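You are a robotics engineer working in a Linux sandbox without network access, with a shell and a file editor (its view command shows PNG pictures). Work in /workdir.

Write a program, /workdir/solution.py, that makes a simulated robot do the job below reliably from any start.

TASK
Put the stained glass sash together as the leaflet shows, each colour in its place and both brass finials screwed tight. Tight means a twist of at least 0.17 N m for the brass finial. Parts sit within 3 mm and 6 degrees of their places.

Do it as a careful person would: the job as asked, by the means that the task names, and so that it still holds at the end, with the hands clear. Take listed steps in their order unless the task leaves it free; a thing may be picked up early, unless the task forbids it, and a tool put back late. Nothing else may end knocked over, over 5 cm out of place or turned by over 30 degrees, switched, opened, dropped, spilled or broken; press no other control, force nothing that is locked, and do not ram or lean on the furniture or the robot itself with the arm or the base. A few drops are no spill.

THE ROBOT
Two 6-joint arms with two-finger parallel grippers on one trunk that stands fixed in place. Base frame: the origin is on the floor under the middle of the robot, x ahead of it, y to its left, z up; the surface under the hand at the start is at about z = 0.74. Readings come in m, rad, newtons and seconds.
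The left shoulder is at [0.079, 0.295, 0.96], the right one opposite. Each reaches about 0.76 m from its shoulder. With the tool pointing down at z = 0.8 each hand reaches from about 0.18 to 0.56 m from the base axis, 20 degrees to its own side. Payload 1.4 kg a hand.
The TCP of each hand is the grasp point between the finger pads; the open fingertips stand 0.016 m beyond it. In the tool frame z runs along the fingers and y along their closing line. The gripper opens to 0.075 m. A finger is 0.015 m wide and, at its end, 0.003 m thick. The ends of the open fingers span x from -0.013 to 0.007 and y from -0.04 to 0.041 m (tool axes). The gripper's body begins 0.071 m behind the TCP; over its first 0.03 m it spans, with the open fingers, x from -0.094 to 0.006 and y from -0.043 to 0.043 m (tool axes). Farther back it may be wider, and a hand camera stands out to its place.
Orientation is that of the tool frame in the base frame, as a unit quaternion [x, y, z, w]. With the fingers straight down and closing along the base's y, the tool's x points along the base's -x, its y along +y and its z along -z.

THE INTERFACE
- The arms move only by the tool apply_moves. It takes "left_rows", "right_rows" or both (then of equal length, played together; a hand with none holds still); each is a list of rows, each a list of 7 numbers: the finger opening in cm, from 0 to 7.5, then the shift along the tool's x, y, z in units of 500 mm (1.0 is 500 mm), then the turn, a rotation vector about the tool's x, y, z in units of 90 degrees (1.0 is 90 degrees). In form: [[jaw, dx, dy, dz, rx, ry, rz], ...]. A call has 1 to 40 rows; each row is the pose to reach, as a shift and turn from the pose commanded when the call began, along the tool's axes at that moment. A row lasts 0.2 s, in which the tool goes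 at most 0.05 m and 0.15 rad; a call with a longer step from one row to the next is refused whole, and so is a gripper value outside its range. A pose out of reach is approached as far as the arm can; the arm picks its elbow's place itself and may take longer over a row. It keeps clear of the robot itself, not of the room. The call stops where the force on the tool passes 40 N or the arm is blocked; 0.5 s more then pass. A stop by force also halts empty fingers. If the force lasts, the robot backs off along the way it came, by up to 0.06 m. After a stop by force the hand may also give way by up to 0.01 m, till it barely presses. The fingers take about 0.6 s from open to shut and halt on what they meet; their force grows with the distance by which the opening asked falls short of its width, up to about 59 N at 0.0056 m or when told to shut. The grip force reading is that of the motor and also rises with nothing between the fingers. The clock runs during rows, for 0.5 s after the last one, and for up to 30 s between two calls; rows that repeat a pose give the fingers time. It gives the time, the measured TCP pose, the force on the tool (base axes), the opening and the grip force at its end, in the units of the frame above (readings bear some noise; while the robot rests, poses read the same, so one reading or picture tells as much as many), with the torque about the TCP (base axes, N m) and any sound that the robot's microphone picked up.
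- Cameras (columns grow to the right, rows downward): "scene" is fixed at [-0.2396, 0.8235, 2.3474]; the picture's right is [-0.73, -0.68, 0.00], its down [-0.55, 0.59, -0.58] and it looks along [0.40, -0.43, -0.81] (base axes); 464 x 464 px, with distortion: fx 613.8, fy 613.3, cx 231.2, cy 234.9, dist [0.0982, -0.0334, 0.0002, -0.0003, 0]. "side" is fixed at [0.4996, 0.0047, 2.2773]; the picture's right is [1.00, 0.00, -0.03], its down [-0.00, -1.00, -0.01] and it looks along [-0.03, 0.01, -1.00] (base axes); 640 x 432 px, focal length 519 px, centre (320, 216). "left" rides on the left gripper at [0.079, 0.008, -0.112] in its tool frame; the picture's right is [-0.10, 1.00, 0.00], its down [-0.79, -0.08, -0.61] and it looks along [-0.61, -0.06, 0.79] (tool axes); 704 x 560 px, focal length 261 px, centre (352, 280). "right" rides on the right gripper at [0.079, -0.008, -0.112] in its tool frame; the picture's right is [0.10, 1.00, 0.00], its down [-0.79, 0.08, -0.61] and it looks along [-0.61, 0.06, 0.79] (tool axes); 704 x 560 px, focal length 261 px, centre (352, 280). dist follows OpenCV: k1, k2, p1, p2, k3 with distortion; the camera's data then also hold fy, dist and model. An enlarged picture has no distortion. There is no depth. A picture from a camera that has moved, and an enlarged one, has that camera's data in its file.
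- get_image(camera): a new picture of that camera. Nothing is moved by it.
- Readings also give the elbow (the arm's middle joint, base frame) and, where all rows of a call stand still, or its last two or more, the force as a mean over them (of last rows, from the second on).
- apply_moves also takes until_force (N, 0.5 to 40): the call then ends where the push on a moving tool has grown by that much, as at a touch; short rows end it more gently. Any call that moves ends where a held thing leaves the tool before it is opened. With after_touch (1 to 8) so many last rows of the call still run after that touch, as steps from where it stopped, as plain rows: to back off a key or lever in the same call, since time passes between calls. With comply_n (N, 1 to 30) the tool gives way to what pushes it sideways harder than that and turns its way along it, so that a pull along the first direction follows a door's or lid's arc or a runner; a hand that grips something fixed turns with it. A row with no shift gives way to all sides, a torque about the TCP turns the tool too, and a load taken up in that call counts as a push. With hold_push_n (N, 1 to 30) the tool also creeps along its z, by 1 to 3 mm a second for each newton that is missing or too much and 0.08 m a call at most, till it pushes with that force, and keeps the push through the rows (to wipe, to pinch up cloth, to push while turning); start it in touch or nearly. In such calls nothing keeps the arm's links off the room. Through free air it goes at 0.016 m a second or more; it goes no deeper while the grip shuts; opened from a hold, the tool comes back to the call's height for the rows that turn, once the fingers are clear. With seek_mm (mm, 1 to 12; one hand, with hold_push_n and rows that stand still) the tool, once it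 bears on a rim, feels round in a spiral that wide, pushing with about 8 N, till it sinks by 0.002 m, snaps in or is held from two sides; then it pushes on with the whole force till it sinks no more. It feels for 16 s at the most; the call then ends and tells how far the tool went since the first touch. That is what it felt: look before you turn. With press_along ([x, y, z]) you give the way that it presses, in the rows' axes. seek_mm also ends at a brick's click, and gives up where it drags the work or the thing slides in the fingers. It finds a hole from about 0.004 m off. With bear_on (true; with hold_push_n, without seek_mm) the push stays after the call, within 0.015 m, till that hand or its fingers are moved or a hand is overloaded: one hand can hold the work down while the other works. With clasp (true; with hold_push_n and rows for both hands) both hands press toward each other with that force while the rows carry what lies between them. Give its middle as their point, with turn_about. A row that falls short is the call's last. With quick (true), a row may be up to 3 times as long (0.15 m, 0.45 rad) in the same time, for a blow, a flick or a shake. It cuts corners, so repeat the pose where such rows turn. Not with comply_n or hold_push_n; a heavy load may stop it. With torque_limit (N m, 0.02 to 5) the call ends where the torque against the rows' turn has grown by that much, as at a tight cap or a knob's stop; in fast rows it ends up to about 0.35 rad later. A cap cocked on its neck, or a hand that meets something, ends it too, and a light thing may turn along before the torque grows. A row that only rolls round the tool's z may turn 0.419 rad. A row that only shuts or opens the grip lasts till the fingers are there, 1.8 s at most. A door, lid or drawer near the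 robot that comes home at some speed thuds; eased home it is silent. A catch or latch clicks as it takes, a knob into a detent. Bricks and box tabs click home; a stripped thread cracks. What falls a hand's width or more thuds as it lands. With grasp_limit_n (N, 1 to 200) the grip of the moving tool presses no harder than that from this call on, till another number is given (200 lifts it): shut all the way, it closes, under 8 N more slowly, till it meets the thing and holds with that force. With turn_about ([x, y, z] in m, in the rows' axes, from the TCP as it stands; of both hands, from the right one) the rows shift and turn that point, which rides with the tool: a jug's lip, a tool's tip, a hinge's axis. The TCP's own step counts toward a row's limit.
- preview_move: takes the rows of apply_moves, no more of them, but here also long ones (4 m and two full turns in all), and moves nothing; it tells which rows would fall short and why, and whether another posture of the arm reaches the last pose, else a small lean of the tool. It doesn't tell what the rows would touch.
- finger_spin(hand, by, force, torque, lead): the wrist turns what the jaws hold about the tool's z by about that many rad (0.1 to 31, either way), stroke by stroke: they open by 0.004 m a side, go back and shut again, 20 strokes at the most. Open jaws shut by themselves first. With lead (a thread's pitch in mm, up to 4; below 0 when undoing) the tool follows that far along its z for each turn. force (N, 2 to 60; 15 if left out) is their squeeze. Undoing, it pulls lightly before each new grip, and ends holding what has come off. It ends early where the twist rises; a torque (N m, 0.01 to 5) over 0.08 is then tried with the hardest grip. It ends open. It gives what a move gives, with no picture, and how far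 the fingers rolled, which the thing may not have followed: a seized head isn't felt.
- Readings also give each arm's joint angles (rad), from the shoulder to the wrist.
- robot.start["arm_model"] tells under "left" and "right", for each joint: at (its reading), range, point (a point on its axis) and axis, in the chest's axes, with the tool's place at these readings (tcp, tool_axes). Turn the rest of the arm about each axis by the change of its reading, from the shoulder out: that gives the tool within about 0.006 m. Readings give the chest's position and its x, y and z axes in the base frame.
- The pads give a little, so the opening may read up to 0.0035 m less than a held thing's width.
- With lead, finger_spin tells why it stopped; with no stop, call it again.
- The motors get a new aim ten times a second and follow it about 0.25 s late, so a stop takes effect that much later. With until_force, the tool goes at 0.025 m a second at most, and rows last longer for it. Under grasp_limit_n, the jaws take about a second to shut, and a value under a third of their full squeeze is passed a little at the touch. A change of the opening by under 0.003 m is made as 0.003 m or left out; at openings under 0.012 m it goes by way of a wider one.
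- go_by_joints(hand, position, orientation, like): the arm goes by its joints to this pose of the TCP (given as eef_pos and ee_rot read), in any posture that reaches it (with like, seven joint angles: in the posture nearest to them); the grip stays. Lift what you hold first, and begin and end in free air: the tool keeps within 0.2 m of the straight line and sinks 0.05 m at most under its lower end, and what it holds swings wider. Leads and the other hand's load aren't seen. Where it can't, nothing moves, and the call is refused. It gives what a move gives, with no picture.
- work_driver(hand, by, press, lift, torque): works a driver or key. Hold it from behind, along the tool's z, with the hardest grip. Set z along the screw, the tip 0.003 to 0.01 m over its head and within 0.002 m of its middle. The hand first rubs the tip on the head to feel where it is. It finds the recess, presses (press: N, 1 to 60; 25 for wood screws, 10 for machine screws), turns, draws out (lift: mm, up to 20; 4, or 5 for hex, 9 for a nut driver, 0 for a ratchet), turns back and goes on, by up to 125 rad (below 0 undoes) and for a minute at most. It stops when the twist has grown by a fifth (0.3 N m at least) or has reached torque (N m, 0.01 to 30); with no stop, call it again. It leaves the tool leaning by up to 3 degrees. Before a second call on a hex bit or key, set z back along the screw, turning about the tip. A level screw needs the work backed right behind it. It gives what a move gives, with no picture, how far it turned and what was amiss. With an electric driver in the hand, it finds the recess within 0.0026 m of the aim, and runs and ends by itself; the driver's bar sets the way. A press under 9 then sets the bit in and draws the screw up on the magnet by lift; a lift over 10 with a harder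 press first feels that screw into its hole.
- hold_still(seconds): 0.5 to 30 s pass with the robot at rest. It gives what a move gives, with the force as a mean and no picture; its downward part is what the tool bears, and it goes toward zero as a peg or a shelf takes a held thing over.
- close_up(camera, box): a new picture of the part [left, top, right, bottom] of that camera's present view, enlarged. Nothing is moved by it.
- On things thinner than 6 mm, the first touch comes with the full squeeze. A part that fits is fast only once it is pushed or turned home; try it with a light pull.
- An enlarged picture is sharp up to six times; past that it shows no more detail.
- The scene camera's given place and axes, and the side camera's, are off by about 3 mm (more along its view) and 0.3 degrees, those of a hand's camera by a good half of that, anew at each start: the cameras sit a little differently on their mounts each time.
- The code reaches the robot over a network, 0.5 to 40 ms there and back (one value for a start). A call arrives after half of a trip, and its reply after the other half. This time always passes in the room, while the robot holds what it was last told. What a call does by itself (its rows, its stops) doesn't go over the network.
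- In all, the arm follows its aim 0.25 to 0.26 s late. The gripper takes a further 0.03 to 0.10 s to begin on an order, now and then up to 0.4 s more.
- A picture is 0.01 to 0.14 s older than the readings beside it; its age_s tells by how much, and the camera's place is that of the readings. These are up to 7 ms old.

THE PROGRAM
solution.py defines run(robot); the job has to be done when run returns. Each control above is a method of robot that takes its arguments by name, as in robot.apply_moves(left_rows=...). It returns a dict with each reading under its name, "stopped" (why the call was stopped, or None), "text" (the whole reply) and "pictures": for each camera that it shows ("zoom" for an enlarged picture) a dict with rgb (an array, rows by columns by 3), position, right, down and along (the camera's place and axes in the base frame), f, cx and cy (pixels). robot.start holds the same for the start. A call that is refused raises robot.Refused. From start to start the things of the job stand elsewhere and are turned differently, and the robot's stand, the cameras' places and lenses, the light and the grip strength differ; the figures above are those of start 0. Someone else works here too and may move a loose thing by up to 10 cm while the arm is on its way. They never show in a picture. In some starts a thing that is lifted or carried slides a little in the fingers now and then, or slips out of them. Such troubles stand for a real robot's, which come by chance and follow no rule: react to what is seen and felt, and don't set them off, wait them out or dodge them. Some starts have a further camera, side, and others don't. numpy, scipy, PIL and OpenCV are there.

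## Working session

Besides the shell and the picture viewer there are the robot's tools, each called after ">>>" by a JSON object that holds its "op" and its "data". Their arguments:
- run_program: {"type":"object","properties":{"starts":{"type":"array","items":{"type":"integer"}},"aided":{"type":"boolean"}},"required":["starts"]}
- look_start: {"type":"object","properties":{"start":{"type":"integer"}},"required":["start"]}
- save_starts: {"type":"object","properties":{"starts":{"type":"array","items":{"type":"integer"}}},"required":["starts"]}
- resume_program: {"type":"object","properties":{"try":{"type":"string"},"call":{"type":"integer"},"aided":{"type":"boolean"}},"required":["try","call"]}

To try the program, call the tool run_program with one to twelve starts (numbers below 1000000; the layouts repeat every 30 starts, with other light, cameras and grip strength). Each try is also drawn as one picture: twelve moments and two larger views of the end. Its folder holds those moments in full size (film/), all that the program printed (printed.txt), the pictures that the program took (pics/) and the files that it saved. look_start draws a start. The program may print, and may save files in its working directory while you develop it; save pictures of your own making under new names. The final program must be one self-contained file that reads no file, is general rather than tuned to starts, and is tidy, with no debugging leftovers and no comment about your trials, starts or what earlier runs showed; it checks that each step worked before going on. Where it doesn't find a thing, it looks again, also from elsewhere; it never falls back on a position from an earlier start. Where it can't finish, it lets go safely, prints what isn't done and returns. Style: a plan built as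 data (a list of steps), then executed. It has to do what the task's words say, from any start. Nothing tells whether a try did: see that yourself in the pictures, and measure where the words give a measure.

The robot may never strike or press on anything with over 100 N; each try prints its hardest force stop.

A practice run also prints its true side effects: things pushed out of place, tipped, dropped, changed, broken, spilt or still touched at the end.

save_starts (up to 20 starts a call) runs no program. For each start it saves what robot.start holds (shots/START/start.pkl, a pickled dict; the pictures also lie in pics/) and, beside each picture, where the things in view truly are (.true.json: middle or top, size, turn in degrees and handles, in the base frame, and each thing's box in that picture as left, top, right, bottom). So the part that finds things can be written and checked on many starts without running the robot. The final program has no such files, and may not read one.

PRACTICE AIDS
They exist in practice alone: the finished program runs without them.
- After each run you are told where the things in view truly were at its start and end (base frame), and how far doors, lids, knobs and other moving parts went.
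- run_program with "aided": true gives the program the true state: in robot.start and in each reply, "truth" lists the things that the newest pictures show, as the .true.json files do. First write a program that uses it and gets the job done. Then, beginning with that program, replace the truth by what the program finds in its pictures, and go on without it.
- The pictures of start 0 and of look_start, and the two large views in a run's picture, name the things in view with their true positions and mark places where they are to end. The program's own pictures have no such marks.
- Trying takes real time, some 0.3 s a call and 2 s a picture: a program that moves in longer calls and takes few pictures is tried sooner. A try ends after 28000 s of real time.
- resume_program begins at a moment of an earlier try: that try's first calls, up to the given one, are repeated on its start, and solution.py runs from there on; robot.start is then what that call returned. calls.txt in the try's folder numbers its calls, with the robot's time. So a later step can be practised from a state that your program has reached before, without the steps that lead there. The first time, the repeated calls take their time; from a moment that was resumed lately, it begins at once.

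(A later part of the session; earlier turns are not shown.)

```bash
cd /workdir; cat src/a_geometry.py src/b_shapes.py
```

```text
"""Assembles the stained glass sash.

The program keeps a model of the table top, with the pose of every part, of both hands and of the cameras in one
Kalman filter. Pictures correct the model by fitting the parts' edges; all moves are planned in the model.
"""
import contextlib
import itertools
from collections import namedtuple

import cv2
import numpy as np
from scipy.linalg import block_diag
from scipy.spatial import ConvexHull
from scipy.spatial.distance import cdist
from scipy.spatial.transform import Rotation

# ---------------------------------------------------------------------------------------------------------------------
# Geometry. Lengths are in metres, angles in radians; a pose is a 4 x 4 matrix, a twist a shift and a rotation vector.

MM, DEG = 0.001, np.pi / 180
X, Y, Z = np.eye(3)
TABLE_Z = 0.74


class Trouble(Exception):
    """A step did not work out."""


def unit(v):
    return v / np.maximum(np.linalg.norm(v, axis=-1, keepdims=True), 1e-12)


def skew(v):
    return np.array([[0, -v[2], v[1]], [v[2], 0, -v[0]], [-v[1], v[0], 0]])


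def shift(v):
    """The pose (or poses) that only shifts by v."""
    v = np.asarray(v, float)
    T = np.zeros(v.shape[:-1] + (4, 4)) + np.eye(4)
    T[..., :3, 3] = v
    return T


def turn(axis, angle):
    """The pose (or poses) that only turns about a unit axis."""
    angle = np.asarray(angle, float)[..., None, None]
    K = np.zeros((4, 4))
    K[:3, :3] = skew(axis)
    return np.eye(4) + np.sin(angle) * K + (1 - np.cos(angle)) * (K @ K)


def pose(position, rotation):
    T = shift(position)
    T[:3, :3] = rotation.as_matrix()
    return T


def inverse(T):
    out = np.zeros_like(T)
    out[..., :3, :3] = np.swapaxes(T[..., :3, :3], -1, -2)
    out[..., :3, 3] = -np.einsum("...ji,...j->...i", T[..., :3, :3], T[..., :3, 3])
    out[..., 3, 3] = 1
    return out


def apply(T, points):
    """Points (n x 3) carried by a pose, or by each of many poses."""
    return np.asarray(points, float) @ np.swapaxes(T[..., :3, :3], -1, -2) + T[..., None, :3, 3]


def as_pose(twist):
    return pose(twist[:3], Rotation.from_rotvec(twist[3:]))


def as_twist(T):
    return np.r_[T[:3, 3], Rotation.from_matrix(T[:3, :3]).as_rotvec()]


def adjoint(T):
    """Carries a twist from the axes of T to the outer axes."""
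    R = T[:3, :3]
    return np.block([[R, skew(T[:3, 3]) @ R], [np.zeros((3, 3)), R]])


def between(A, B, count):
    """Poses on the straight way from A (left out) to B."""
    step = as_twist(inverse(A) @ B)
    return np.array([A @ as_pose(step * (k + 1) / count) for k in range(count)])


def grid(*axes):
    return np.array(list(itertools.product(*axes)), float)


# ---------------------------------------------------------------------------------------------------------------------
# Kinematics of the arms, for one set of joint angles or for many at once.

SIDE = {"left": 1.0, "right": -1.0}
JOINT_LOW = np.array([-2.583, -1.536, 0.3, -1.536, 0.035, -2.059])
JOINT_HIGH = np.array([3.019, 2.059, 3.054, 1.536, 3.107, 2.059])
JOINT_ZERO = np.array([0, 0, 0, 0, np.pi / 2, 0])
LINKS = np.array([[0.02, 0, 0], [0, 0, 0.264], [-0.06, 0, 0.245], [0, 0, 0.074], [0, 0, 0], [0.044, 0, 0.1663]])
ARM_MASSES = [(1, LINKS[1] / 2, 1.2), (2, LINKS[2] / 2, 1.0), (3, LINKS[3] / 2, 0.85), (5, [0, 0, 0.066], 0.6)]


def arm_base(hand):
    return np.array([0.06, 0.3 * SIDE[hand], 0.96])


def joint_axes(hand):
    return np.array([-SIDE[hand] * Z, Y, Y, Y, -SIDE[hand] * X, -SIDE[hand] * Z])


def chain(hand, q):
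    """The poses of the six links, each at its joint, and last that of the tool."""
    T, poses = shift(arm_base(hand)), []
    for j, axis in enumerate(joint_axes(hand)):
        poses.append(T @ turn(axis, q[..., j] - JOINT_ZERO[j]))
        T = poses[-1] @ shift(LINKS[j])
    return np.stack(poses + [T], axis=-3)


def joint_twists(hand, links):
    """The twist that a turn of each joint gives the tool (6 x 6, in base axes about the base's origin)."""
    axes = np.einsum("...jab,jb->...ja", links[..., :6, :3, :3], joint_axes(hand))
    return np.swapaxes(np.concatenate([np.cross(links[..., :6, :3, 3], axes), axes], axis=-1), -1, -2)


def joints_for(hand, T):
    """The joint angles, elbow up, that put the tool at T; NaN where T is too far away."""
    side, R = SIDE[hand], T[..., :3, :3]
    wrist = T[..., :3, 3] - R @ LINKS[5] - arm_base(hand)
    heading = np.arctan2(wrist[..., 1], wrist[..., 0])
    R = turn(Z, -heading)[..., :3, :3] @ R
    pitch = np.arctan2(R[..., 0, 2], R[..., 2, 2]) % (2 * np.pi)
    lean = np.arcsin(np.clip(R[..., 1, 2], -1, 1))
    roll = np.arctan2(R[..., 1, 0], R[..., 1, 1])
    out = np.hypot(wrist[..., 0], wrist[..., 1]) - LINKS[0, 0] - LINKS[3, 2] * np.sin(pitch)
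    up = wrist[..., 2] - LINKS[3, 2] * np.cos(pitch)
    upper, fore = np.linalg.norm(LINKS[1:3], axis=1)
    cos = (out ** 2 + up ** 2 - upper ** 2 - fore ** 2) / (2 * upper * fore)
    bend = np.arccos(np.where(np.abs(cos) <= 1, cos, np.nan))
    shoulder = np.arctan2(out, up) - np.arctan2(fore * np.sin(bend), upper + fore * cos)
    elbow = bend + np.arctan2(-LINKS[2, 0], LINKS[2, 2])
    return np.stack([-side * heading, shoulder, elbow, pitch - shoulder - elbow, np.pi / 2 + side * lean, -side * roll], -1)


def gravity_load(hand, links, masses):
    """The torque at each joint from masses, each given as link, centre and kg."""
    axes = np.einsum("...jab,jb->...ja", links[..., :6, :2, :3], joint_axes(hand))
    load = np.zeros(axes.shape[:-1])
    for k, centre, mass in masses:
        lever = apply(links[..., k, :, :], [centre]) - links[..., :6, :3, 3]
        load += (np.arange(6) <= k) * 9.81 * mass * (axes[..., 1] * lever[..., 0] - axes[..., 0] * lever[..., 1])
    return load


# ---------------------------------------------------------------------------------------------------------------------
# The shapes of the parts. Their sizes are given in mm; each stands on its own origin, with its length along x.

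TABLE, WOOD, BRASS, RED, GREEN, BLUE, YELLOW, PAPER, STEEL, HOLE, UNKNOWN = range(11)
COLOURS = np.array([[85, 115, 138], [155, 100, 58], [170, 130, 40], [170, 30, 30], [20, 125, 60], [30, 60, 160],
                    [205, 145, 15], [205, 195, 182], [140, 140, 140], [35, 22, 12], [0, 0, 0]], float)
GLASS = {"red": RED, "green": GREEN, "blue": BLUE, "yellow": YELLOW}
RAIL_TOP, STILE_TOP, STUD_TOP, STUD_X, MORTISE_X, BAY_X, RACK_PITCH = 26, 163, 195, 136, 43.7, 87.4, 60


class Solids:
    """A union of convex solids, each given by its corners."""

    def __init__(self, clouds):
        self.hulls = [ConvexHull(cloud) for cloud in clouds]
        planes = [np.unique(np.round(hull.equations, 7) + 0.0, axis=0) for hull in self.hulls]
        self.planes, self.firsts = np.vstack(planes), np.cumsum([0] + [len(p) for p in planes[:-1]])

    def distance(self, points):
        """How far each point lies outside, at least; below zero it lies inside."""
        heights = points @ self.planes[:, :3].T + self.planes[:, 3]
        return np.maximum.reduceat(heights, self.firsts, axis=1).min(axis=1)

    def hits(self, origin, rays):
        """Where each ray first enters, as a multiple of the ray; infinite where it misses."""
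        slope = rays @ self.planes[:, :3].T
        t = -(self.planes[:, :3] @ origin + self.planes[:, 3]) / np.where(np.abs(slope) < 1e-12, 1e-12, slope)
        enter = np.maximum.reduceat(np.where(slope <= -1e-12, t, -np.inf), self.firsts, axis=1)
        leave = np.minimum.reduceat(np.where(slope > -1e-12, t, np.inf), self.firsts, axis=1)
        return np.where((enter < leave) & (leave > 0), enter, np.inf).min(axis=1)

    def edges(self):
        """Each edge as its two ends, the normals of its two faces and the number of its solid."""
        for k, hull in enumerate(self.hulls):
            for face, (corners, beside) in enumerate(zip(hull.simplices, hull.neighbors)):
                for opposite, other in enumerate(beside):
                    n1, n2 = hull.equations[[face, other], :3]
                    if other > face and n1 @ n2 < 0.99999:
                        yield (*hull.points[np.delete(corners, opposite)], n1, n2, k)


def along(a, b, spacing):
    count = max(1, int(np.linalg.norm(b - a) / spacing))
    return a + (np.arange(count)[:, None] + 0.5) / count * (b - a)


class Shape(Solids):
    """A part: its solids, a rough hull to keep clear of, and points along the edges that can show in a picture."""

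    def __init__(self, material, solids, steel=(), holes=(), doubt=0.08, spacing=1.5):
        clouds = [np.asarray(cloud) * MM for cloud in (*solids, *steel)]
        super().__init__(clouds)
        self.material, self.doubt, self.spacing = material, doubt * MM, spacing * MM
        self.rough = Solids([cloud if len(cloud) <= 8 else bounding_box(cloud) for cloud in clouds])
        self.vertices = np.vstack(clouds)
        self.box = bounding_box(self.vertices)
        self.centre, self.radius = self.box.mean(axis=0), np.linalg.norm(np.ptp(self.box, axis=0)) / 2
        inner = np.random.default_rng(0).uniform(self.box[0], self.box[-1], (4000, 3))
        self.inner = inner[self.distance(inner) < 0][:int(30 + 400 * self.radius)]
        self.skin = np.vstack([[a, *along(a, b, 8 * MM), b] for a, b, *_ in self.rough.edges()])
        self.skin = self.skin[np.unique(np.round(self.skin / (3 * MM)), axis=0, return_index=True)[1]]
        edges = [(a, b, n1, n2, material if k < len(solids) else STEEL) for a, b, n1, n2, k in self.edges()]
        for rim in holes:
            face = unit(np.cross(rim[1] - rim[0], rim[2] - rim[1]))
            edges += [(a, b, face, np.cross(face, unit(b - a)), HOLE) for a, b in zip(rim * MM, np.roll(rim, -1, axis=0) * MM)]
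        rows = np.array([[*point, *unit(b - a), *n1, *n2, kind, number] for number, (a, b, n1, n2, kind) in enumerate(edges)
                         for point in along(a, b, self.spacing)])
        rows = rows[(rows[:, 12] == HOLE) | self.is_crease(rows[:, :3], rows[:, 3:6], rows[:, 6:9])]
        self.points, self.tangents, self.normals1, self.normals2 = (rows[:, i:i + 3] for i in (0, 3, 6, 9))
        self.materials, self.edge_numbers = rows[:, 12:].astype(int).T
        self.rounded = np.sum(self.normals1 * self.normals2, axis=1) > 0.85

    def is_crease(self, points, tangents, normals):
        """Tells the true edges from those that lie inside the part, or flat in one of its faces."""
        across = np.cross(tangents, normals)
        inside = sum(self.distance(points + 0.2 * MM * (np.cos(a) * normals + np.sin(a) * across)) < 0
                     for a in (np.arange(32) + 0.5) * np.pi / 16)
        return (inside != 16) & (inside < 29)


def bounding_box(points):
    return grid(*zip(points.min(axis=0), points.max(axis=0)))


def span(width, middle=0.0):
    return middle - width / 2, middle + width / 2


def lathe(profile, x=0.0, sides=16):
    return np.array([[x + r * np.cos(a), r * np.sin(a), z] for r, z in profile for a in np.arange(sides) * 2 * np.pi / sides])


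def prism(xs, section):
    return np.array([[x, y, z] for x in xs for y, z in section])


def slab(length, width, height, radius):
    """A board with rounded edges."""
    ball = lathe([(radius * np.cos(a), radius * np.sin(a)) for a in np.arange(-90, 91, 30) * DEG], sides=8)
    return np.vstack([ball + c for c in grid(span(length - 2 * radius), span(width - 2 * radius), (radius, height - radius))])


def cheeks(xs, foot, top):
    """The two walls of a groove for the glass, with its wider mouth at the top."""
    return [prism(xs, [(s * 2.5, foot), (s * 12, foot), (s * 12, top), (s * 4.5, top), (s * 2.5, top - 3.3)]) for s in (-1, 1)]


def make_shapes():
    frame = [slab(326, 70, 8, 3.5), grid(span(306), span(40), (8, RAIL_TOP))]
    upright = [grid(span(10), span(16), (0, 17)), grid(span(10), span(24), (17, 154)),
               lathe([(4.3, 154), (4.3, 159), (1.6, 164)])]
    cross_bar = [grid(span(65.7), span(6.7), (3.3, 10.7)), grid(span(76), span(4), span(7.2, 7))]
    rack = [slab(90, 170, 6, 2.9)]
    for s in (-1, 1):
        frame += [grid((s * 126.1, s * 148), span(24), (RAIL_TOP, STILE_TOP)), *cheeks((s * 121.1, s * 126.1), RAIL_TOP, STILE_TOP)]
        upright += cheeks((s * 5, s * 10), 17, 154)
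        cross_bar.append(prism(span(65.7), [(s * y, z) for y, z in ((10, 0), (10, 14), (4.7, 14), (3.35, 10.7), (3.35, 3.3), (4.7, 0))]))
        rack += [grid(span(89.6), span(7.1, k * RACK_PITCH + s * 6.35), (6, 19.5)) for k in (-1, 0, 1)]
    studs = [lathe([(3, STILE_TOP), (3, STUD_TOP - 1), (2, STUD_TOP)], s * STUD_X, 12) for s in (-1, 1)]
    mortises = [grid(span(10.4, s * MORTISE_X), span(16.5), [RAIL_TOP])[[0, 2, 3, 1]] for s in (-1, 1)]
    sockets = [grid(span(11), span(17, s * 35), [22.7])[[0, 2, 3, 1]] for s in (-1, 1)]
    bores = [lathe([(r, 20)], s * x) for s in (-1, 1) for r, x in ((3.5, STUD_X), (4.5, MORTISE_X))]
    finial = [lathe([(12.5, 0), (12.5, 14.4)], sides=24), lathe([(12.4, 14.4), (9.7, 20.8), (3.75, 25.6)], sides=24),
              lathe([(3.75, 25.6), (1, 32)], sides=12)]
    leaflet = [prism(span(420), [(0, 0), (3, 0), (148, 274), (151, 274)]), grid(span(420), (0, 200), (0, 2))]
    return {"frame": Shape(WOOD, frame, studs, mortises), "upright": Shape(WOOD, upright), "cross bar": Shape(WOOD, cross_bar),
            "head rail": Shape(WOOD, [grid(span(306), span(30), (0, 20))], holes=bores),
            "finial": Shape(BRASS, finial, holes=[lathe([(4.2, 0)])[::-1]], doubt=0.2), "rack": Shape(WOOD, rack, spacing=3),
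            "block": Shape(WOOD, [slab(60, 130, 6, 2.9), grid(span(60), span(130), (6, 22.7))], holes=sockets, doubt=0.2, spacing=3),
            "leaflet": Shape(PAPER, leaflet, spacing=20),
            **{name + " pane": Shape(glass, [grid(span(76), span(4), (0, 64))]) for name, glass in GLASS.items()}}


SHAPES = make_shapes()

# The robot as balls (x, y, z, radius). A finger is a wedge: straight on the camera's side, slanted on the other.
FINGER_Z = [-58, -51, -46, -37, -21, 0, 16]
FINGER_BACK, FINGER_THICKNESS, FINGER_FRONT = [-97, -97, -80, -60, -40, -19, -5], [38, 36, 32, 26, 18, 10, 3], 8


def finger_balls():
    balls = []
    for z in (14.5, 11, 7, 2, -4, -12, -21, -31, -42):
        radius, back = np.interp(z, FINGER_Z, FINGER_THICKNESS) / 2, np.interp(z, FINGER_Z, FINGER_BACK)
        xs = np.linspace(back + 1.3 * radius, FINGER_FRONT - radius, int((FINGER_FRONT - back) / radius / 1.3))
        balls += [[x, radius, z, radius] for x in xs]
    for z in np.arange(10, -52, -5):
        balls += [[np.interp(z, FINGER_Z, FINGER_BACK) + 2, 1.5, z, 1.5], [FINGER_FRONT - 1.5, 1.5, z, 1.5]]
    return np.array(balls + [[x, y, -58, 9] for x in np.linspace(-92, 0, 7) for y in (9, 29)]) * MM


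FINGER_BALLS = finger_balls()
HAND_BALLS = np.vstack([grid(np.linspace(-88, -3, 5), (-31, -10, 10, 31), [-75], [16]), grid([-44], [0], (-110, -140), [36]),
                        [[-80, 0, -100, 20]]]) * MM
CAMERA_BALLS = np.vstack([grid(np.arange(-5, 70, 14), [0], [-122], [9]), [[88, 0, -122, 23]]]) * MM
ARM_BALLS = {1: grid([0], [0], np.linspace(53, 264, 5), [50]) * MM,
             2: np.vstack([[-30, 0, 0, 45], grid([-60], [0], np.linspace(30, 245, 7), [38])]) * MM,
             3: np.array([[0, 0, 37, 40], [0, 0, 74, 40], [-45, 0, 40, 30], [-70, 0, 72, 45], [-76, 0, 98, 27]]) * MM}
SHUT_HAND = np.vstack([FINGER_BALLS, FINGER_BALLS * [1, -1, 1, 1], HAND_BALLS, CAMERA_BALLS])
SPREAD = np.outer(np.sign(SHUT_HAND[:, 1]) * (np.arange(len(SHUT_HAND)) < 2 * len(FINGER_BALLS)), [0, 0.5, 0, 0])
COARSE = np.flatnonzero((SHUT_HAND[:, 3] > 8 * MM) | (SHUT_HAND[:, 2] > 0.012))


def hand_balls(opening):
    """The balls of a hand in the tool's axes, for one opening or for many."""
    return SHUT_HAND + np.multiply.outer(opening, SPREAD)


def arm_balls(links):
    """The centres and radii of the balls that make up an arm without its hand."""
    centres = [apply(links[..., k, :, :], balls[:, :3]) for k, balls in ARM_BALLS.items()]
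    return np.concatenate(centres, axis=-2), np.concatenate([balls[:, 3] for balls in ARM_BALLS.values()])
```

```bash
cd /workdir; cat src/e_scene.py src/f_search.py src/g_grasps.py
```

```text
# ---------------------------------------------------------------------------------------------------------------------
# The scene: what stands where, what a ray meets, and how far a hand stays from it all.

FAR, ARMS_APART = 0.03, 0.045
ROBOT_BODY = Solids([grid((-0.25, 0.187), (-0.415, 0.415), (0, 0.925)), grid((-0.2, 0.03), span(0.16), (0.9, 2)),
                     *[grid(span(0.12, 0.06), span(0.12, 0.3 * side), (0.9, 1.02)) for side in SIDE.values()]])


class NoWay(Trouble):
    """No free path was found."""


class Scene:
    def __init__(self, robot):
        self.filter, self.bodies, self.table = Filter(), [], None
        self.arms = [Arm(robot, self.filter, hand) for hand in SIDE]
        self.arms[0].other, self.arms[1].other = self.arms[::-1]

    def add(self, kind, carrier, local, sigma):
        self.bodies.append(Body(self.filter, kind, carrier, local, sigma))
        return self.bodies[-1]

    def save(self):
        return self.filter.mean.copy(), self.filter.covariance.copy(), [(body, body.carrier, body.local) for body in self.bodies]

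    def restore(self, saved):
        self.filter.mean, self.filter.covariance, self.bodies = saved[0].copy(), saved[1].copy(), [body for body, _, _ in saved[2]]
        for body, carrier, local in saved[2]:
            body.carrier, body.local = carrier, local

    def all(self, kind):
        return [body for body in self.bodies if body.kind == kind]

    def held(self, arm):
        return next((body for body in self.bodies if body.carrier is arm), None)

    def poses(self, without=()):
        """Where the bodies stand, leaving out some of them with all that they carry."""
        return {body: body.pose() for body in self.bodies if not any(body.rides_on(other) for other in without)}

    def inside_table(self, points):
        """How far within the table's rim points lie."""
        if self.table is None:
            return np.ones(points.shape[:-1])
        return -(points[..., :2] @ self.table[:, :2].T + self.table[:, 2]).max(axis=-1)

    def cast(self, camera, rays):
        """How far each ray from a camera gets, as a multiple of the ray, and the material that it meets."""
        origin = camera.pose()[:3, 3]
        nearest = (TABLE_Z - 2 * MM - origin[2]) / np.minimum(rays[:, 2], -1e-6)
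        material = np.where(self.inside_table(origin + nearest[:, None] * rays) > 0, TABLE, UNKNOWN)
        if not len(rays):
            return nearest, material
        for body, T in self.poses().items():
            ball = np.r_[apply(T, [body.shape.centre])[0], body.shape.radius]
            near = np.flatnonzero((ball_hits(origin, rays, ball[None]) < nearest) | (np.linalg.norm(ball[:3] - origin) < ball[3]))
            if len(near):
                t = body.shape.hits(apply(inverse(T), [origin])[0], rays[near] @ T[:3, :3])
                material[near[t < nearest[near]]] = body.shape.material
                nearest[near] = np.minimum(nearest[near], t)
        for arm in self.arms:
            balls = arm.balls(which=slice(None))
            balls[:, 3] += 1.5 * MM if arm.camera is camera else 3 * MM
            t = ball_hits(origin, rays, balls[np.linalg.norm(balls[:, :3] - origin, axis=1) > balls[:, 3] + 0.02])
            material[t < nearest] = UNKNOWN
            nearest = np.minimum(nearest, t)
        return nearest, material


def gaps(points, radii, standing):
    """For each set of balls (sets x balls x 3), the least gap to the standing bodies; FAR at the most."""
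    least = np.full(len(points), FAR)
    radii = np.broadcast_to(radii, points.shape[:2])
    low = np.nonzero(points[..., 2] - radii < max([apply(T, b.shape.box)[:, 2].max() for b, T in standing.items()], default=0) + FAR)
    sets, points, radii = low[0], points[low], radii[low]
    for body, T in standing.items():
        box = apply(T, body.shape.box)
        near = np.flatnonzero(np.abs(points[:, 1] - box[:, 1].mean()) < np.ptp(box[:, 1]) / 2 + radii + FAR)
        near = near[np.all(np.abs(points[near] - box.mean(axis=0)) < np.ptp(box, axis=0) / 2 + radii[near, None] + FAR, axis=1)]
        if len(near):
            np.minimum.at(least, sets[near], body.shape.rough.distance(apply(inverse(T), points[near])) - radii[near])
    return least


def hand_gaps(arm, q, opening, standing, table_allowance=0.0):
    """For each posture, the least gap between the arm and the bodies, the table or the robot's own body."""
    links = arm.links(q)
    centres, radii = arm_balls(links)
    points, radii = np.concatenate([apply(links[:, 6], hand_balls(opening)[..., :3]), centres], axis=1), np.r_[SHUT_HAND[:, 3], radii]
    own = ROBOT_BODY.distance(points[:, COARSE].reshape(-1, 3)).reshape(len(q), -1) - radii[COARSE]
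    table = points[..., 2] - radii - TABLE_Z + table_allowance
    return np.min([gaps(points, radii, standing), own.min(axis=1), table.min(axis=1)], axis=0)


def arm_gaps(arm, q, balls, load=np.zeros((0, 3))):
    """For each posture, the least gap between the arm with its load and the balls of the other arm."""
    links, hand = arm.links(q), np.vstack([hand_balls(arm.width)[COARSE], np.pad(load[::6], ((0, 0), (0, 1)), constant_values=0.01)])
    centres, radii = arm_balls(links)
    points, radii = np.concatenate([apply(links[:, 6], hand[:, :3]), centres], axis=1), np.r_[hand[:, 3], radii]
    nearest = (cdist(points.reshape(-1, 3), balls[:, :3]) - balls[:, 3]).min(axis=1)
    return (nearest.reshape(len(q), -1) - radii).min(axis=1)


def load_points(scene, body):
    """Points on a body and on all that it carries, in its own axes."""
    back = inverse(body.pose())
    return np.vstack([apply(back @ other.pose(), other.shape.skin) for other in scene.bodies if other.rides_on(body)])


def way_out(tools):
    """The direction in which a hand leaves a grasp: between straight up and straight back."""
    return unit(Z - tools[..., :3, 2])


def joint_line(a, b):
    return np.linspace(a, b, int(np.abs(b - a) @ [30, 30, 25, 18, 18, 10]) + 2)[1:]


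def connect(ends, samples, is_free):
    """Grows a tree of free routes from either end toward each sample, till both reach one; gives that route, or None."""
    def grow(tree, target):
        route = min(tree, key=lambda route: np.linalg.norm(route[-1] - target))
        line = joint_line(route[-1], target)
        free = np.r_[is_free(line), False].argmin()
        if free == len(line) or free > 3:
            tree.append(route + [line[-1 if free == len(line) else free - 2]])
            return tree[-1]
        return route

    trees = [[[end]] for end in ends]
    for sample, (first, second) in itertools.product(samples, (trees, trees[::-1])):
        route = grow(first, sample)
        rest = grow(second, route[-1])
        if np.allclose(rest[-1], route[-1]):
            return (route + rest[-2::-1])[::1 if first is trees[0] else -1]
    return None


def straightened(route, is_free):
    """A route with its corners cut, in small steps."""
    path = np.vstack([route[0], *[joint_line(a, b) for a, b in zip(route, route[1:])]])
    for share in (1, 0.8, 0.6, 0.45, 0.3, 0.2, 0.12) if len(route) > 2 else ():
        for at in np.linspace(0, 1 - share, int(2.2 / share) - 1):
            a, b = (round(part * (len(path) - 1)) for part in (at, at + share))
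            line = joint_line(path[a], path[b])
            if len(line) < b - a - 1 and is_free(line).all():
                path = np.vstack([path[:a + 1], line, path[b + 1:]])
    return path[1:]


def find_path(scene, arm, goal):
    """A path of joint angles to the goal that keeps a margin from everything, or as much of it as its ends do."""
    held, balls, random = scene.held(arm), arm.other.balls(), np.random.default_rng(0)
    standing = scene.poses([held] if held else [])
    load = apply(held.relative(), load_points(scene, held)) if held else np.zeros((0, 3))

    def room(q):
        least = np.minimum(hand_gaps(arm, q, arm.width, standing), arm_gaps(arm, q, balls, load) - ARMS_APART + 0.012)
        if held:
            points = apply(arm.links(q)[:, 6], load)
            own = ROBOT_BODY.distance(points.reshape(-1, 3)).reshape(len(q), -1).min(axis=1)
            least = np.min([least, gaps(points, 0, standing), own, points[..., 2].min(axis=1) - TABLE_Z], axis=0)
        return least

    def is_free(q):
        needed = np.min([room_there + 2.5 * margin * np.linalg.norm(q - end, axis=1) for end, room_there in zip(ends, end_rooms)], axis=0)
        return room(q) > np.minimum(margin, needed)

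    def samples(count):
        yield goal
        tools = arm.links(ends)[:, 6]
        postures = np.vstack([arm.solve(shift(length * way) @ tools) for length in (0.03, 0.06, 0.12) for way in (Z, way_out(tools))])
        for spread in np.linspace(0.15, 0.5, count):
            postures = postures[~np.isnan(postures).any(axis=1)]
            yield from postures[is_free(postures)] if len(postures) else ()
            middles = arm.q + random.uniform(-0.3, 1.3, (8, 1)).clip(0, 1) * (goal - arm.q)
            raised = arm.solve(shift(random.uniform([-0.1, -0.1, 0.03], [0.1, 0.1, 0.25], (8, 3))) @ arm.links(middles)[:, 6])
            scattered = middles + spread * (random.normal(size=(8, 6)) * [0.7, 0.7, 0.7, 0.7, 0.5, 0.7] - [0, 1, 0.3, 0, 0, 0])
            postures = np.vstack([raised[:4], np.clip(scattered, JOINT_LOW + JOINT_MARGIN, JOINT_HIGH - JOINT_MARGIN)])

    ends = np.array([arm.q, goal])
    end_rooms = room(ends) - 2 * MM
    for margin, count in ((0.02, 6), (0.012, 8), (0.006, 20)):
        route = connect(ends, samples(count), is_free)
        if route:
            return straightened(route, is_free)
    raise NoWay(f"the {arm} finds no free way")


# ---------------------------------------------------------------------------------------------------------------------
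# Searching. Pixels are sorted by their hue, as log(red / green) and log(blue / green) less those of the table; a group of
# parts is then tried at many poses against the pixels that no known body explains.

HUES = np.array([[TABLE, 0, 0], [TABLE, 0.08, -0.07], [PAPER, 0.22, -0.14], [PAPER, 0.34, -0.27], [WOOD, 0.52, -0.46],
                 [WOOD, 0.66, -0.62], [BRASS, 0.18, -0.4], [BRASS, 0.22, -0.6], [BRASS, 0.38, -0.66], [BRASS, 0.5, -0.98],
                 [YELLOW, 0.53, -1.35], [RED, 1.35, -0.2], [GREEN, -0.6, -0.65], [BLUE, -0.15, 0.45]])
FINIAL_LYING = shift([-7.5 * MM, 0, 12.3 * MM]) @ turn(Y, np.pi / 2)
FINIAL_NOSE_DOWN = shift([-6.9 * MM, 0, 17 * MM]) @ turn(Y, 113 * DEG)
RESTS = {"finial": [FINIAL_LYING, FINIAL_NOSE_DOWN, np.eye(4)],
         "cross bar": [np.eye(4), shift([0, 7 * MM, 10 * MM]) @ turn(X, np.pi / 2)],
         "head rail": [np.eye(4), shift([0, 10 * MM, 15 * MM]) @ turn(X, np.pi / 2)],
         "upright": [shift([-85 * MM, 0, 10 * MM]) @ turn(Y, np.pi / 2), shift([0, 85 * MM, 12 * MM]) @ turn(X, np.pi / 2)],
         **{colour + " pane": [shift([0, 32 * MM, 2 * MM]) @ turn(X, np.pi / 2)] for colour in GLASS}}
CONTENTS = {"rack": [("blue pane", shift([0, k * RACK_PITCH * MM, 6 * MM])) for k in (-1, 0, 1)],
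            "block": [("upright", shift([0, s * 35 * MM, 6 * MM])) for s in (-1, 1)]}
SPOTS = grid(np.arange(0.1, 1.2, 0.01), np.arange(-1, 1, 0.01), [TABLE_Z]).reshape(110, 200, 3)


def rest_of(kind, T):
    """The way of lying or standing that is nearest to a pose."""
    rest = max(RESTS.get(kind, [np.eye(4)]), key=lambda rest: abs(rest[2, :3] @ T[2, :3]))
    return turn(X, np.pi * (rest[2, :3] @ T[2, :3] < 0)) @ rest


def at_rest(kind, T):
    """The pose in which a body comes to rest on the table when it is let go at T."""
    rest = rest_of(kind, T)
    T = T @ inverse(rest)
    yaw = np.arctan2(T[1, 0] - T[0, 1], T[0, 0] + T[1, 1])
    T = shift([*T[:2, 3], 0]) @ turn(Z, yaw % np.pi if kind == "frame" else yaw) @ rest
    return shift((TABLE_Z - apply(T, SHAPES[kind].vertices)[:, 2].min()) * Z) @ T


def log_colours(view):
    logs = np.log(cv2.blur(view.rgb, (3, 3)) + np.float32(8))
    return logs - logs[..., [1]] * [1, 0, 1]


def at_points(view, image, points, outside):
    """What an image of a view holds at points of the room."""
    pixels, depths = view.project(points)
    column, row = np.moveaxis(np.clip(np.rint(pixels), 0, view.size - 1).astype(int), -1, 0)
    return np.where(view.shows(pixels, depths), image[row, column], outside)


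def table_colour(view):
    points = grid(np.arange(0.3, 0.6, 0.01), np.arange(-0.5, 0.5, 0.01), [TABLE_Z])
    colours = np.column_stack([at_points(view, channel, points, np.nan) for channel in np.moveaxis(log_colours(view), -1, 0)])
    colours = colours[~np.isnan(colours[:, 0])]
    return np.median(colours[np.argsort(colours[:, 0] - colours[:, 2])[:len(colours) // 2]], axis=0)


def materials_in(view):
    """The material of each pixel. What is grey and dark may be the robot, and so may hide anything."""
    colours = log_colours(view) - view.camera.table_colour
    labels = HUES[cdist(colours[..., ::2].reshape(-1, 2), HUES[:, 1:]).argmin(axis=1), 0].astype(np.uint8).reshape(colours.shape[:2])
    return np.where((labels == PAPER) & (colours[..., 1] < 0.15), np.uint8(UNKNOWN), labels)


def silhouette(view, parts):
    """The pixels that some solids, each with its pose, cover."""
    covered = np.zeros(view.size[::-1], np.uint8)
    for solids, T in parts:
        for hull in solids.hulls:
            pixels, depths = view.project(apply(T, hull.points))
            if depths.min() > 0.03:
                cv2.fillConvexPoly(covered, cv2.convexHull(np.rint(pixels).astype(np.int32)), 1)
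    return covered


def unexplained(view, labels, scene):
    """The materials of the pixels, with those of the known parts blanked out; glass before a wooden part stays."""
    poses, size = scene.poses(scene.all("leaflet")), 2 * int(view.f / 130) + 1
    for wooden, kept in ((True, [TABLE, *GLASS.values()]), (False, [TABLE])):
        covered = silhouette(view, [(body.shape.rough, T) for body, T in poses.items() if (body.shape.material == WOOD) == wooden])
        labels = np.where((cv2.dilate(covered, np.ones((size, size))) > 0) & ~np.isin(labels, kept), np.uint8(UNKNOWN), labels)
    return labels


def leaning(kind, T, eye):
    """Poses that look from the eye much like the flat pose T, but with one side or both lying on something low."""
    shape, flat = SHAPES[kind], T @ inverse(rest_of(kind, T))
    middle, sizes = apply(T, [shape.centre])[0], np.ptp(apply(rest_of(kind, T), shape.box), axis=0)
    tilts = [(turn(flat[:3, axis], side * np.arcsin(rise / sizes[1 - axis])), rise / 2)
             for axis in (0, 1) for side in (-1, 1) for rise in (0.01, 0.024) if sizes[1 - axis] > 0.05]
    return [shift(middle + (eye - middle) * rise / (eye - middle)[2]) @ tilt @ shift(-middle) @ T for tilt, rise in [*tilts, (np.eye(4), 0.02)]]


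def largest_patch(marks):
    """The spots of SPOTS that make up the largest solid patch of the marked ones."""
    _, pieces, sizes, _ = cv2.connectedComponentsWithStats(cv2.morphologyEx(np.uint8(marks), cv2.MORPH_OPEN, np.ones((4, 4))))
    return SPOTS[pieces == 1 + np.argmax([*sizes[1:, -1], 0])]


class Template:
    """Points in a body at rest and in those it carries, which should show their materials, and points round it, which shouldn't."""

    def __init__(self, group, rest):
        self.group, self.rest, self.material = group, rest, group[0].shape.material
        parts = [(body.shape, rest @ inverse(group[0].pose()) @ body.pose()) for body in group]
        self.inner = [(shape.material, apply(T, shape.inner)) for shape, T in parts]
        self.corners = np.vstack([apply(T, shape.box) for shape, T in parts])
        foot = bounding_box(self.corners[:8])[[0, 2, 6, 4]] * [1, 1, 0]
        self.radius = np.linalg.norm(np.ptp(foot, axis=0)) / 2
        foot += np.sign(foot - foot.mean(axis=0)) * 0.014
        self.ring = np.vstack([along(a, b, self.radius / 3) for a, b in zip(foot, np.roll(foot, 1, axis=0))])

    def scores(self, view, maps, spots, yaws):
        """How well the pixels bear out each pose, by spot and yaw; 1 at best."""
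        def mean(material, points):
            turned = apply(turn(Z, yaws), points)
            return np.vstack([at_points(view, maps[material], some[:, None, None] + turned, 0).mean(axis=-1)
                              for some in np.array_split(spots, 1 + len(spots) * turned.size // 1000000)])

        inside = np.mean([mean(material, points) for material, points in self.inner], axis=0)
        return (inside - 0.7 * mean(PAPER, self.ring)) * np.minimum(1, mean(TABLE, self.ring) / 0.4)

    def search(self, scene, view, labels):
        """The best few poses on the table, each with its score."""
        labels = unexplained(view, labels, scene)
        maps = {TABLE: labels == TABLE, PAPER: np.isin(labels, (self.material, PAPER))}
        for material, _ in self.inner:
            matching = np.isin(labels, [BRASS, *GLASS.values()] if material in GLASS.values() else material)
            maps[material] = cv2.GaussianBlur(np.where(matching, 1, -1.0 * np.isin(labels, (TABLE, PAPER))), (0, 0), 1)
        step, size = max(self.radius / 14, 4 * MM), int(view.f * self.radius) | 1
        spots, yaws = grid(np.arange(0.15, 0.95, step), np.arange(-0.8, 0.8, step), [TABLE_Z]), np.arange(0, 2 * np.pi, step / self.radius)
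        near = np.min([cv2.dilate(np.uint8(maps[material] > 0.3), np.ones((size, size))) for material in (self.material, TABLE)], axis=0)
        spots = spots[(at_points(view, near, spots + 0.01 * Z, 0) > 0) & (scene.inside_table(spots) > self.radius ** 2 * 2)]
        spots = spots[gaps(spots[:, None], 0, {stand: stand.pose() for stand in scene.all("leaflet")}) > 6 * MM]
        scores = self.scores(view, maps, spots, yaws) if len(spots) else np.zeros(1)
        found = []
        while len(found) < 4 and scores.max() > 0.1:
            k, j = np.unravel_index(scores.argmax(), scores.shape)
            fine_spots, fine_yaws = spots[k] + step / 3 * grid(range(-3, 4), range(-3, 4), [0]), yaws[j] + np.linspace(-1, 1, 7) * step / self.radius
            fine = self.scores(view, maps, fine_spots, fine_yaws)
            best = np.unravel_index(fine.argmax(), fine.shape)
            found.append((fine[best], shift(fine_spots[best[0]]) @ turn(Z, fine_yaws[best[1]])))
            scores[np.linalg.norm(spots - spots[k], axis=1) < max(0.025, self.radius / 4)] = 0
        return found

    def refined(self, scene, view, labels, T):
        """For a small part in a close view, the pose near T whose silhouette covers most of what isn't table."""
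        labels = unexplained(view, labels, scene)
        evidence = np.select([labels == self.material, labels == TABLE], [1, -1], 0.1).astype(np.float32)
        shape, best = self.group[0].shape, (0, T)
        for P in T @ turn(Z, np.arange(0, 360, 10) * DEG):
            drawn = silhouette(view, [(shape, P @ self.rest)])
            x, y, w, h = cv2.boundingRect(drawn)
            if drawn.any():
                _, score, _, (left, top) = cv2.minMaxLoc(cv2.matchTemplate(evidence, np.float32(drawn[y:y + h, x:x + w]), cv2.TM_CCORR))
                rays = view.rays(view.project(P[None, :3, 3])[0] + [[0, 0], [left - x, top - y]])
                way = np.diff(rays / rays[:, 2:] * (TABLE_Z - view.camera.pose()[2, 3]), axis=0)[0]
                if score > best[0] and np.linalg.norm(way) < 0.03:
                    best = score, shift(way) @ P
        return best[1]


def glass_of(view, labels, T):
    """The kind of the pane that stands at T."""
    seen = at_points(view, labels, apply(T, grid(np.linspace(-0.03, 0.03, 15), [0], np.linspace(0.04, 0.06, 6))), UNKNOWN)
    return max(GLASS, key=lambda colour: np.sum(seen == GLASS[colour])) + " pane"


# ---------------------------------------------------------------------------------------------------------------------
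# Grasps: poses of the tool in a part's axes. A rough grasp isn't square to the part; it serves only to fetch it nearer.

Grasps = namedtuple("Grasps", "poses points widths openings costs rough")
FINGERTIP, PADS = np.array([1.5, 0, 16]) * MM, np.zeros(3)
MASSES = {"frame": 0.38, "rail": 0.11, "upright": 0.04, "finial": 0.07, "bar": 0.01, "pane": 0.05, "block": 0.11}


def grasp_family(width, points, tilts, yaws=(0, 180), leans=(0,), best_tilt=0, by=FINGERTIP, cost=0.0, rough_opening=None,
                 axes=np.eye(4)):
    """Grasps that bring the tool's point 'by' to one of the points (mm); a tilt turns the fingers away from the camera."""
    angles = grid(yaws, tilts, leans)
    point, (yaw, tilt, lean) = np.repeat(points, len(angles), axis=0), np.tile(angles.T, len(points))
    poses = shift(point * MM) @ turn(Z, yaw * DEG) @ turn(X, lean * DEG) @ turn(Y, np.pi - tilt * DEG) @ shift(-by)
    each = np.ones(len(poses))
    return Grasps(inverse(axes) @ poses, apply(inverse(axes), point * MM), width * MM * each, min((rough_opening or width + 16) * MM, OPEN) * each,
                  cost + ((tilt - best_tilt) / 45) ** 2 + (lean / 12) ** 2, each * bool(rough_opening) > 0)


def joined(*families):
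    return Grasps(*map(np.concatenate, zip(*families)))


def chosen(grasps, which):
    return Grasps(*(field[which] for field in grasps))


def askew(angle):
    return angle, -angle, 180 + angle, 180 - angle


def make_grasps():
    stiles, shaft, tilts = grid((-134.5, 134.5), [0], (70, 105, 140)), grid([0], [0], (75, 95, 115, 135)), np.arange(-30, 51, 5)
    slots, lying = (-RACK_PITCH, 0, RACK_PITCH), dict(by=FINGERTIP / 2, axes=FINIAL_LYING)
    upright, lying_upright = (joined(grasp_family(24, shaft, angles, best_tilt=best, by=by),
                                     grasp_family(20, shaft, angles, (90, 270), best_tilt=best, by=by, cost=0.1))
                              for angles, best, by in ((np.arange(-55, 56, 10), 25, PADS), (np.arange(60, 131, 10), 80, 0.75 * FINGERTIP)))
    by_the_ends = [grasp_family(65.7, [[0, -8, 7], [0, -8.5, 10]], (-50, -36, 36, 44, 50, 52, 54, 55, 68), (90, 270), cost=5, rough_opening=75,
                                axes=turn(Z, yaw)) for yaw in (0, np.pi)]
    pane = grasp_family(4, grid(np.arange(-24, 25, 3), [0], [54]), np.arange(-15, 41, 5), best_tilt=10)
    by_the_edges = [grasp_family(64, grid((-28, 0, 28), [0], [0.8 + 6.5 * abs(np.sin(tilt * DEG))]), [tilt], axes=RESTS["red pane"][0])
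                    for tilt in tilts]
    return {
        "upright": upright, "lying upright": lying_upright,
        "cross bar": joined(grasp_family(20, grid(np.arange(-18, 19, 6), [0], [7.5]), tilts, best_tilt=10),
                            grasp_family(20, [[0, 0, 7.5]], tilts[2::2], leans=(-17, -9, 9, 17), cost=1, rough_opening=33),
                            grasp_family(20, [[0, 0, 7.5]], tilts[6::2], askew(20), (-9, 0, 9), cost=2, rough_opening=46),
                            grasp_family(20, [[0, 0, 7]], tilts[6::2], askew(40), cost=4, rough_opening=66),
                            grasp_family(20, grid((-26, 26), [0], [9]), (-35, -25, 35, 45, 50, 53), cost=2, rough_opening=36),
                            grasp_family(14, [[0, 0, 8]], tilts, rough_opening=30, axes=RESTS["cross bar"][1]), *by_the_ends),
        "block": grasp_family(60, grid([0], (-30, 0, 30), [10]), np.arange(-20, 41, 10), (90, 270)),
        "head rail": grasp_family(30, grid(np.arange(-90, 91, 15), [0], [6]), np.arange(-20, 41, 10)),
        "finial": joined(grasp_family(24, [[0, 0, 4]], [0], np.arange(0, 360, 30)),
                         grasp_family(24, [[0, 0, 9]], (-20, 20, 30, 40), np.arange(0, 360, 30), by=FINGERTIP / 2),
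                         grasp_family(24, [[0, 0, 15]], tilts, **lying),
                         grasp_family(24, [[0, 0, 17]], tilts[::2], leans=(-22, -11, 11, 22), rough_opening=36, **lying),
                         grasp_family(24, [[0, 0, 15]], tilts, askew(15), cost=1, rough_opening=44, **lying),
                         grasp_family(24, [[0, 0, 16]], tilts[6::2], askew(20), (-12, 12), cost=1, rough_opening=44, **lying),
                         grasp_family(24, [[0, 0, 15]], tilts, askew(30), cost=2, rough_opening=46, **lying),
                         grasp_family(32, [[8.5, 0, 15]], tilts, (90, 270), cost=3, rough_opening=52, **lying)),
        "frame": joined(grasp_family(40, grid(np.arange(-30, 31, 15), [0], [13]), np.arange(-10, 31, 10)),
                        grasp_family(27, stiles, np.arange(-10, 71, 10), (90, 270), best_tilt=30, by=PADS, cost=0.5),
                        grasp_family(24, stiles, np.arange(0, 71, 10), best_tilt=30, by=PADS, cost=3)),
        "rack": grasp_family(19.8, grid((-20, 0, 20), slots, [11]), np.arange(-20, 31, 10), leans=(-8, -4, 0, 4, 8)),
        "hooked pane": grasp_family(16, grid([0], slots, [56]), (0, 10), leans=(-30, -22, -14, 14, 22, 30), rough_opening=34),
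        "pane's corner": grasp_family(4, grid((-22, 22), [0], [48]), (-60, -52, -45, -38, -30, 30, 38, 45, 52, 60)),
        "lying pane": joined(*by_the_edges), **{name + " pane": pane for name in GLASS}}


GRASPS = make_grasps()
FINIAL_GRASP = GRASPS["finial"].poses[0]


def posture_costs(q):
    """Grows near the ends of the joints; infinite for postures out of reach."""
    tight = np.maximum(0, [0.75 - q[..., 2], 4 * (q[..., 3] - 1.42), np.abs(q[..., 5]) - 1.75])
    return np.nan_to_num(2 * tight.sum(axis=0), nan=np.inf, posinf=np.inf)
```

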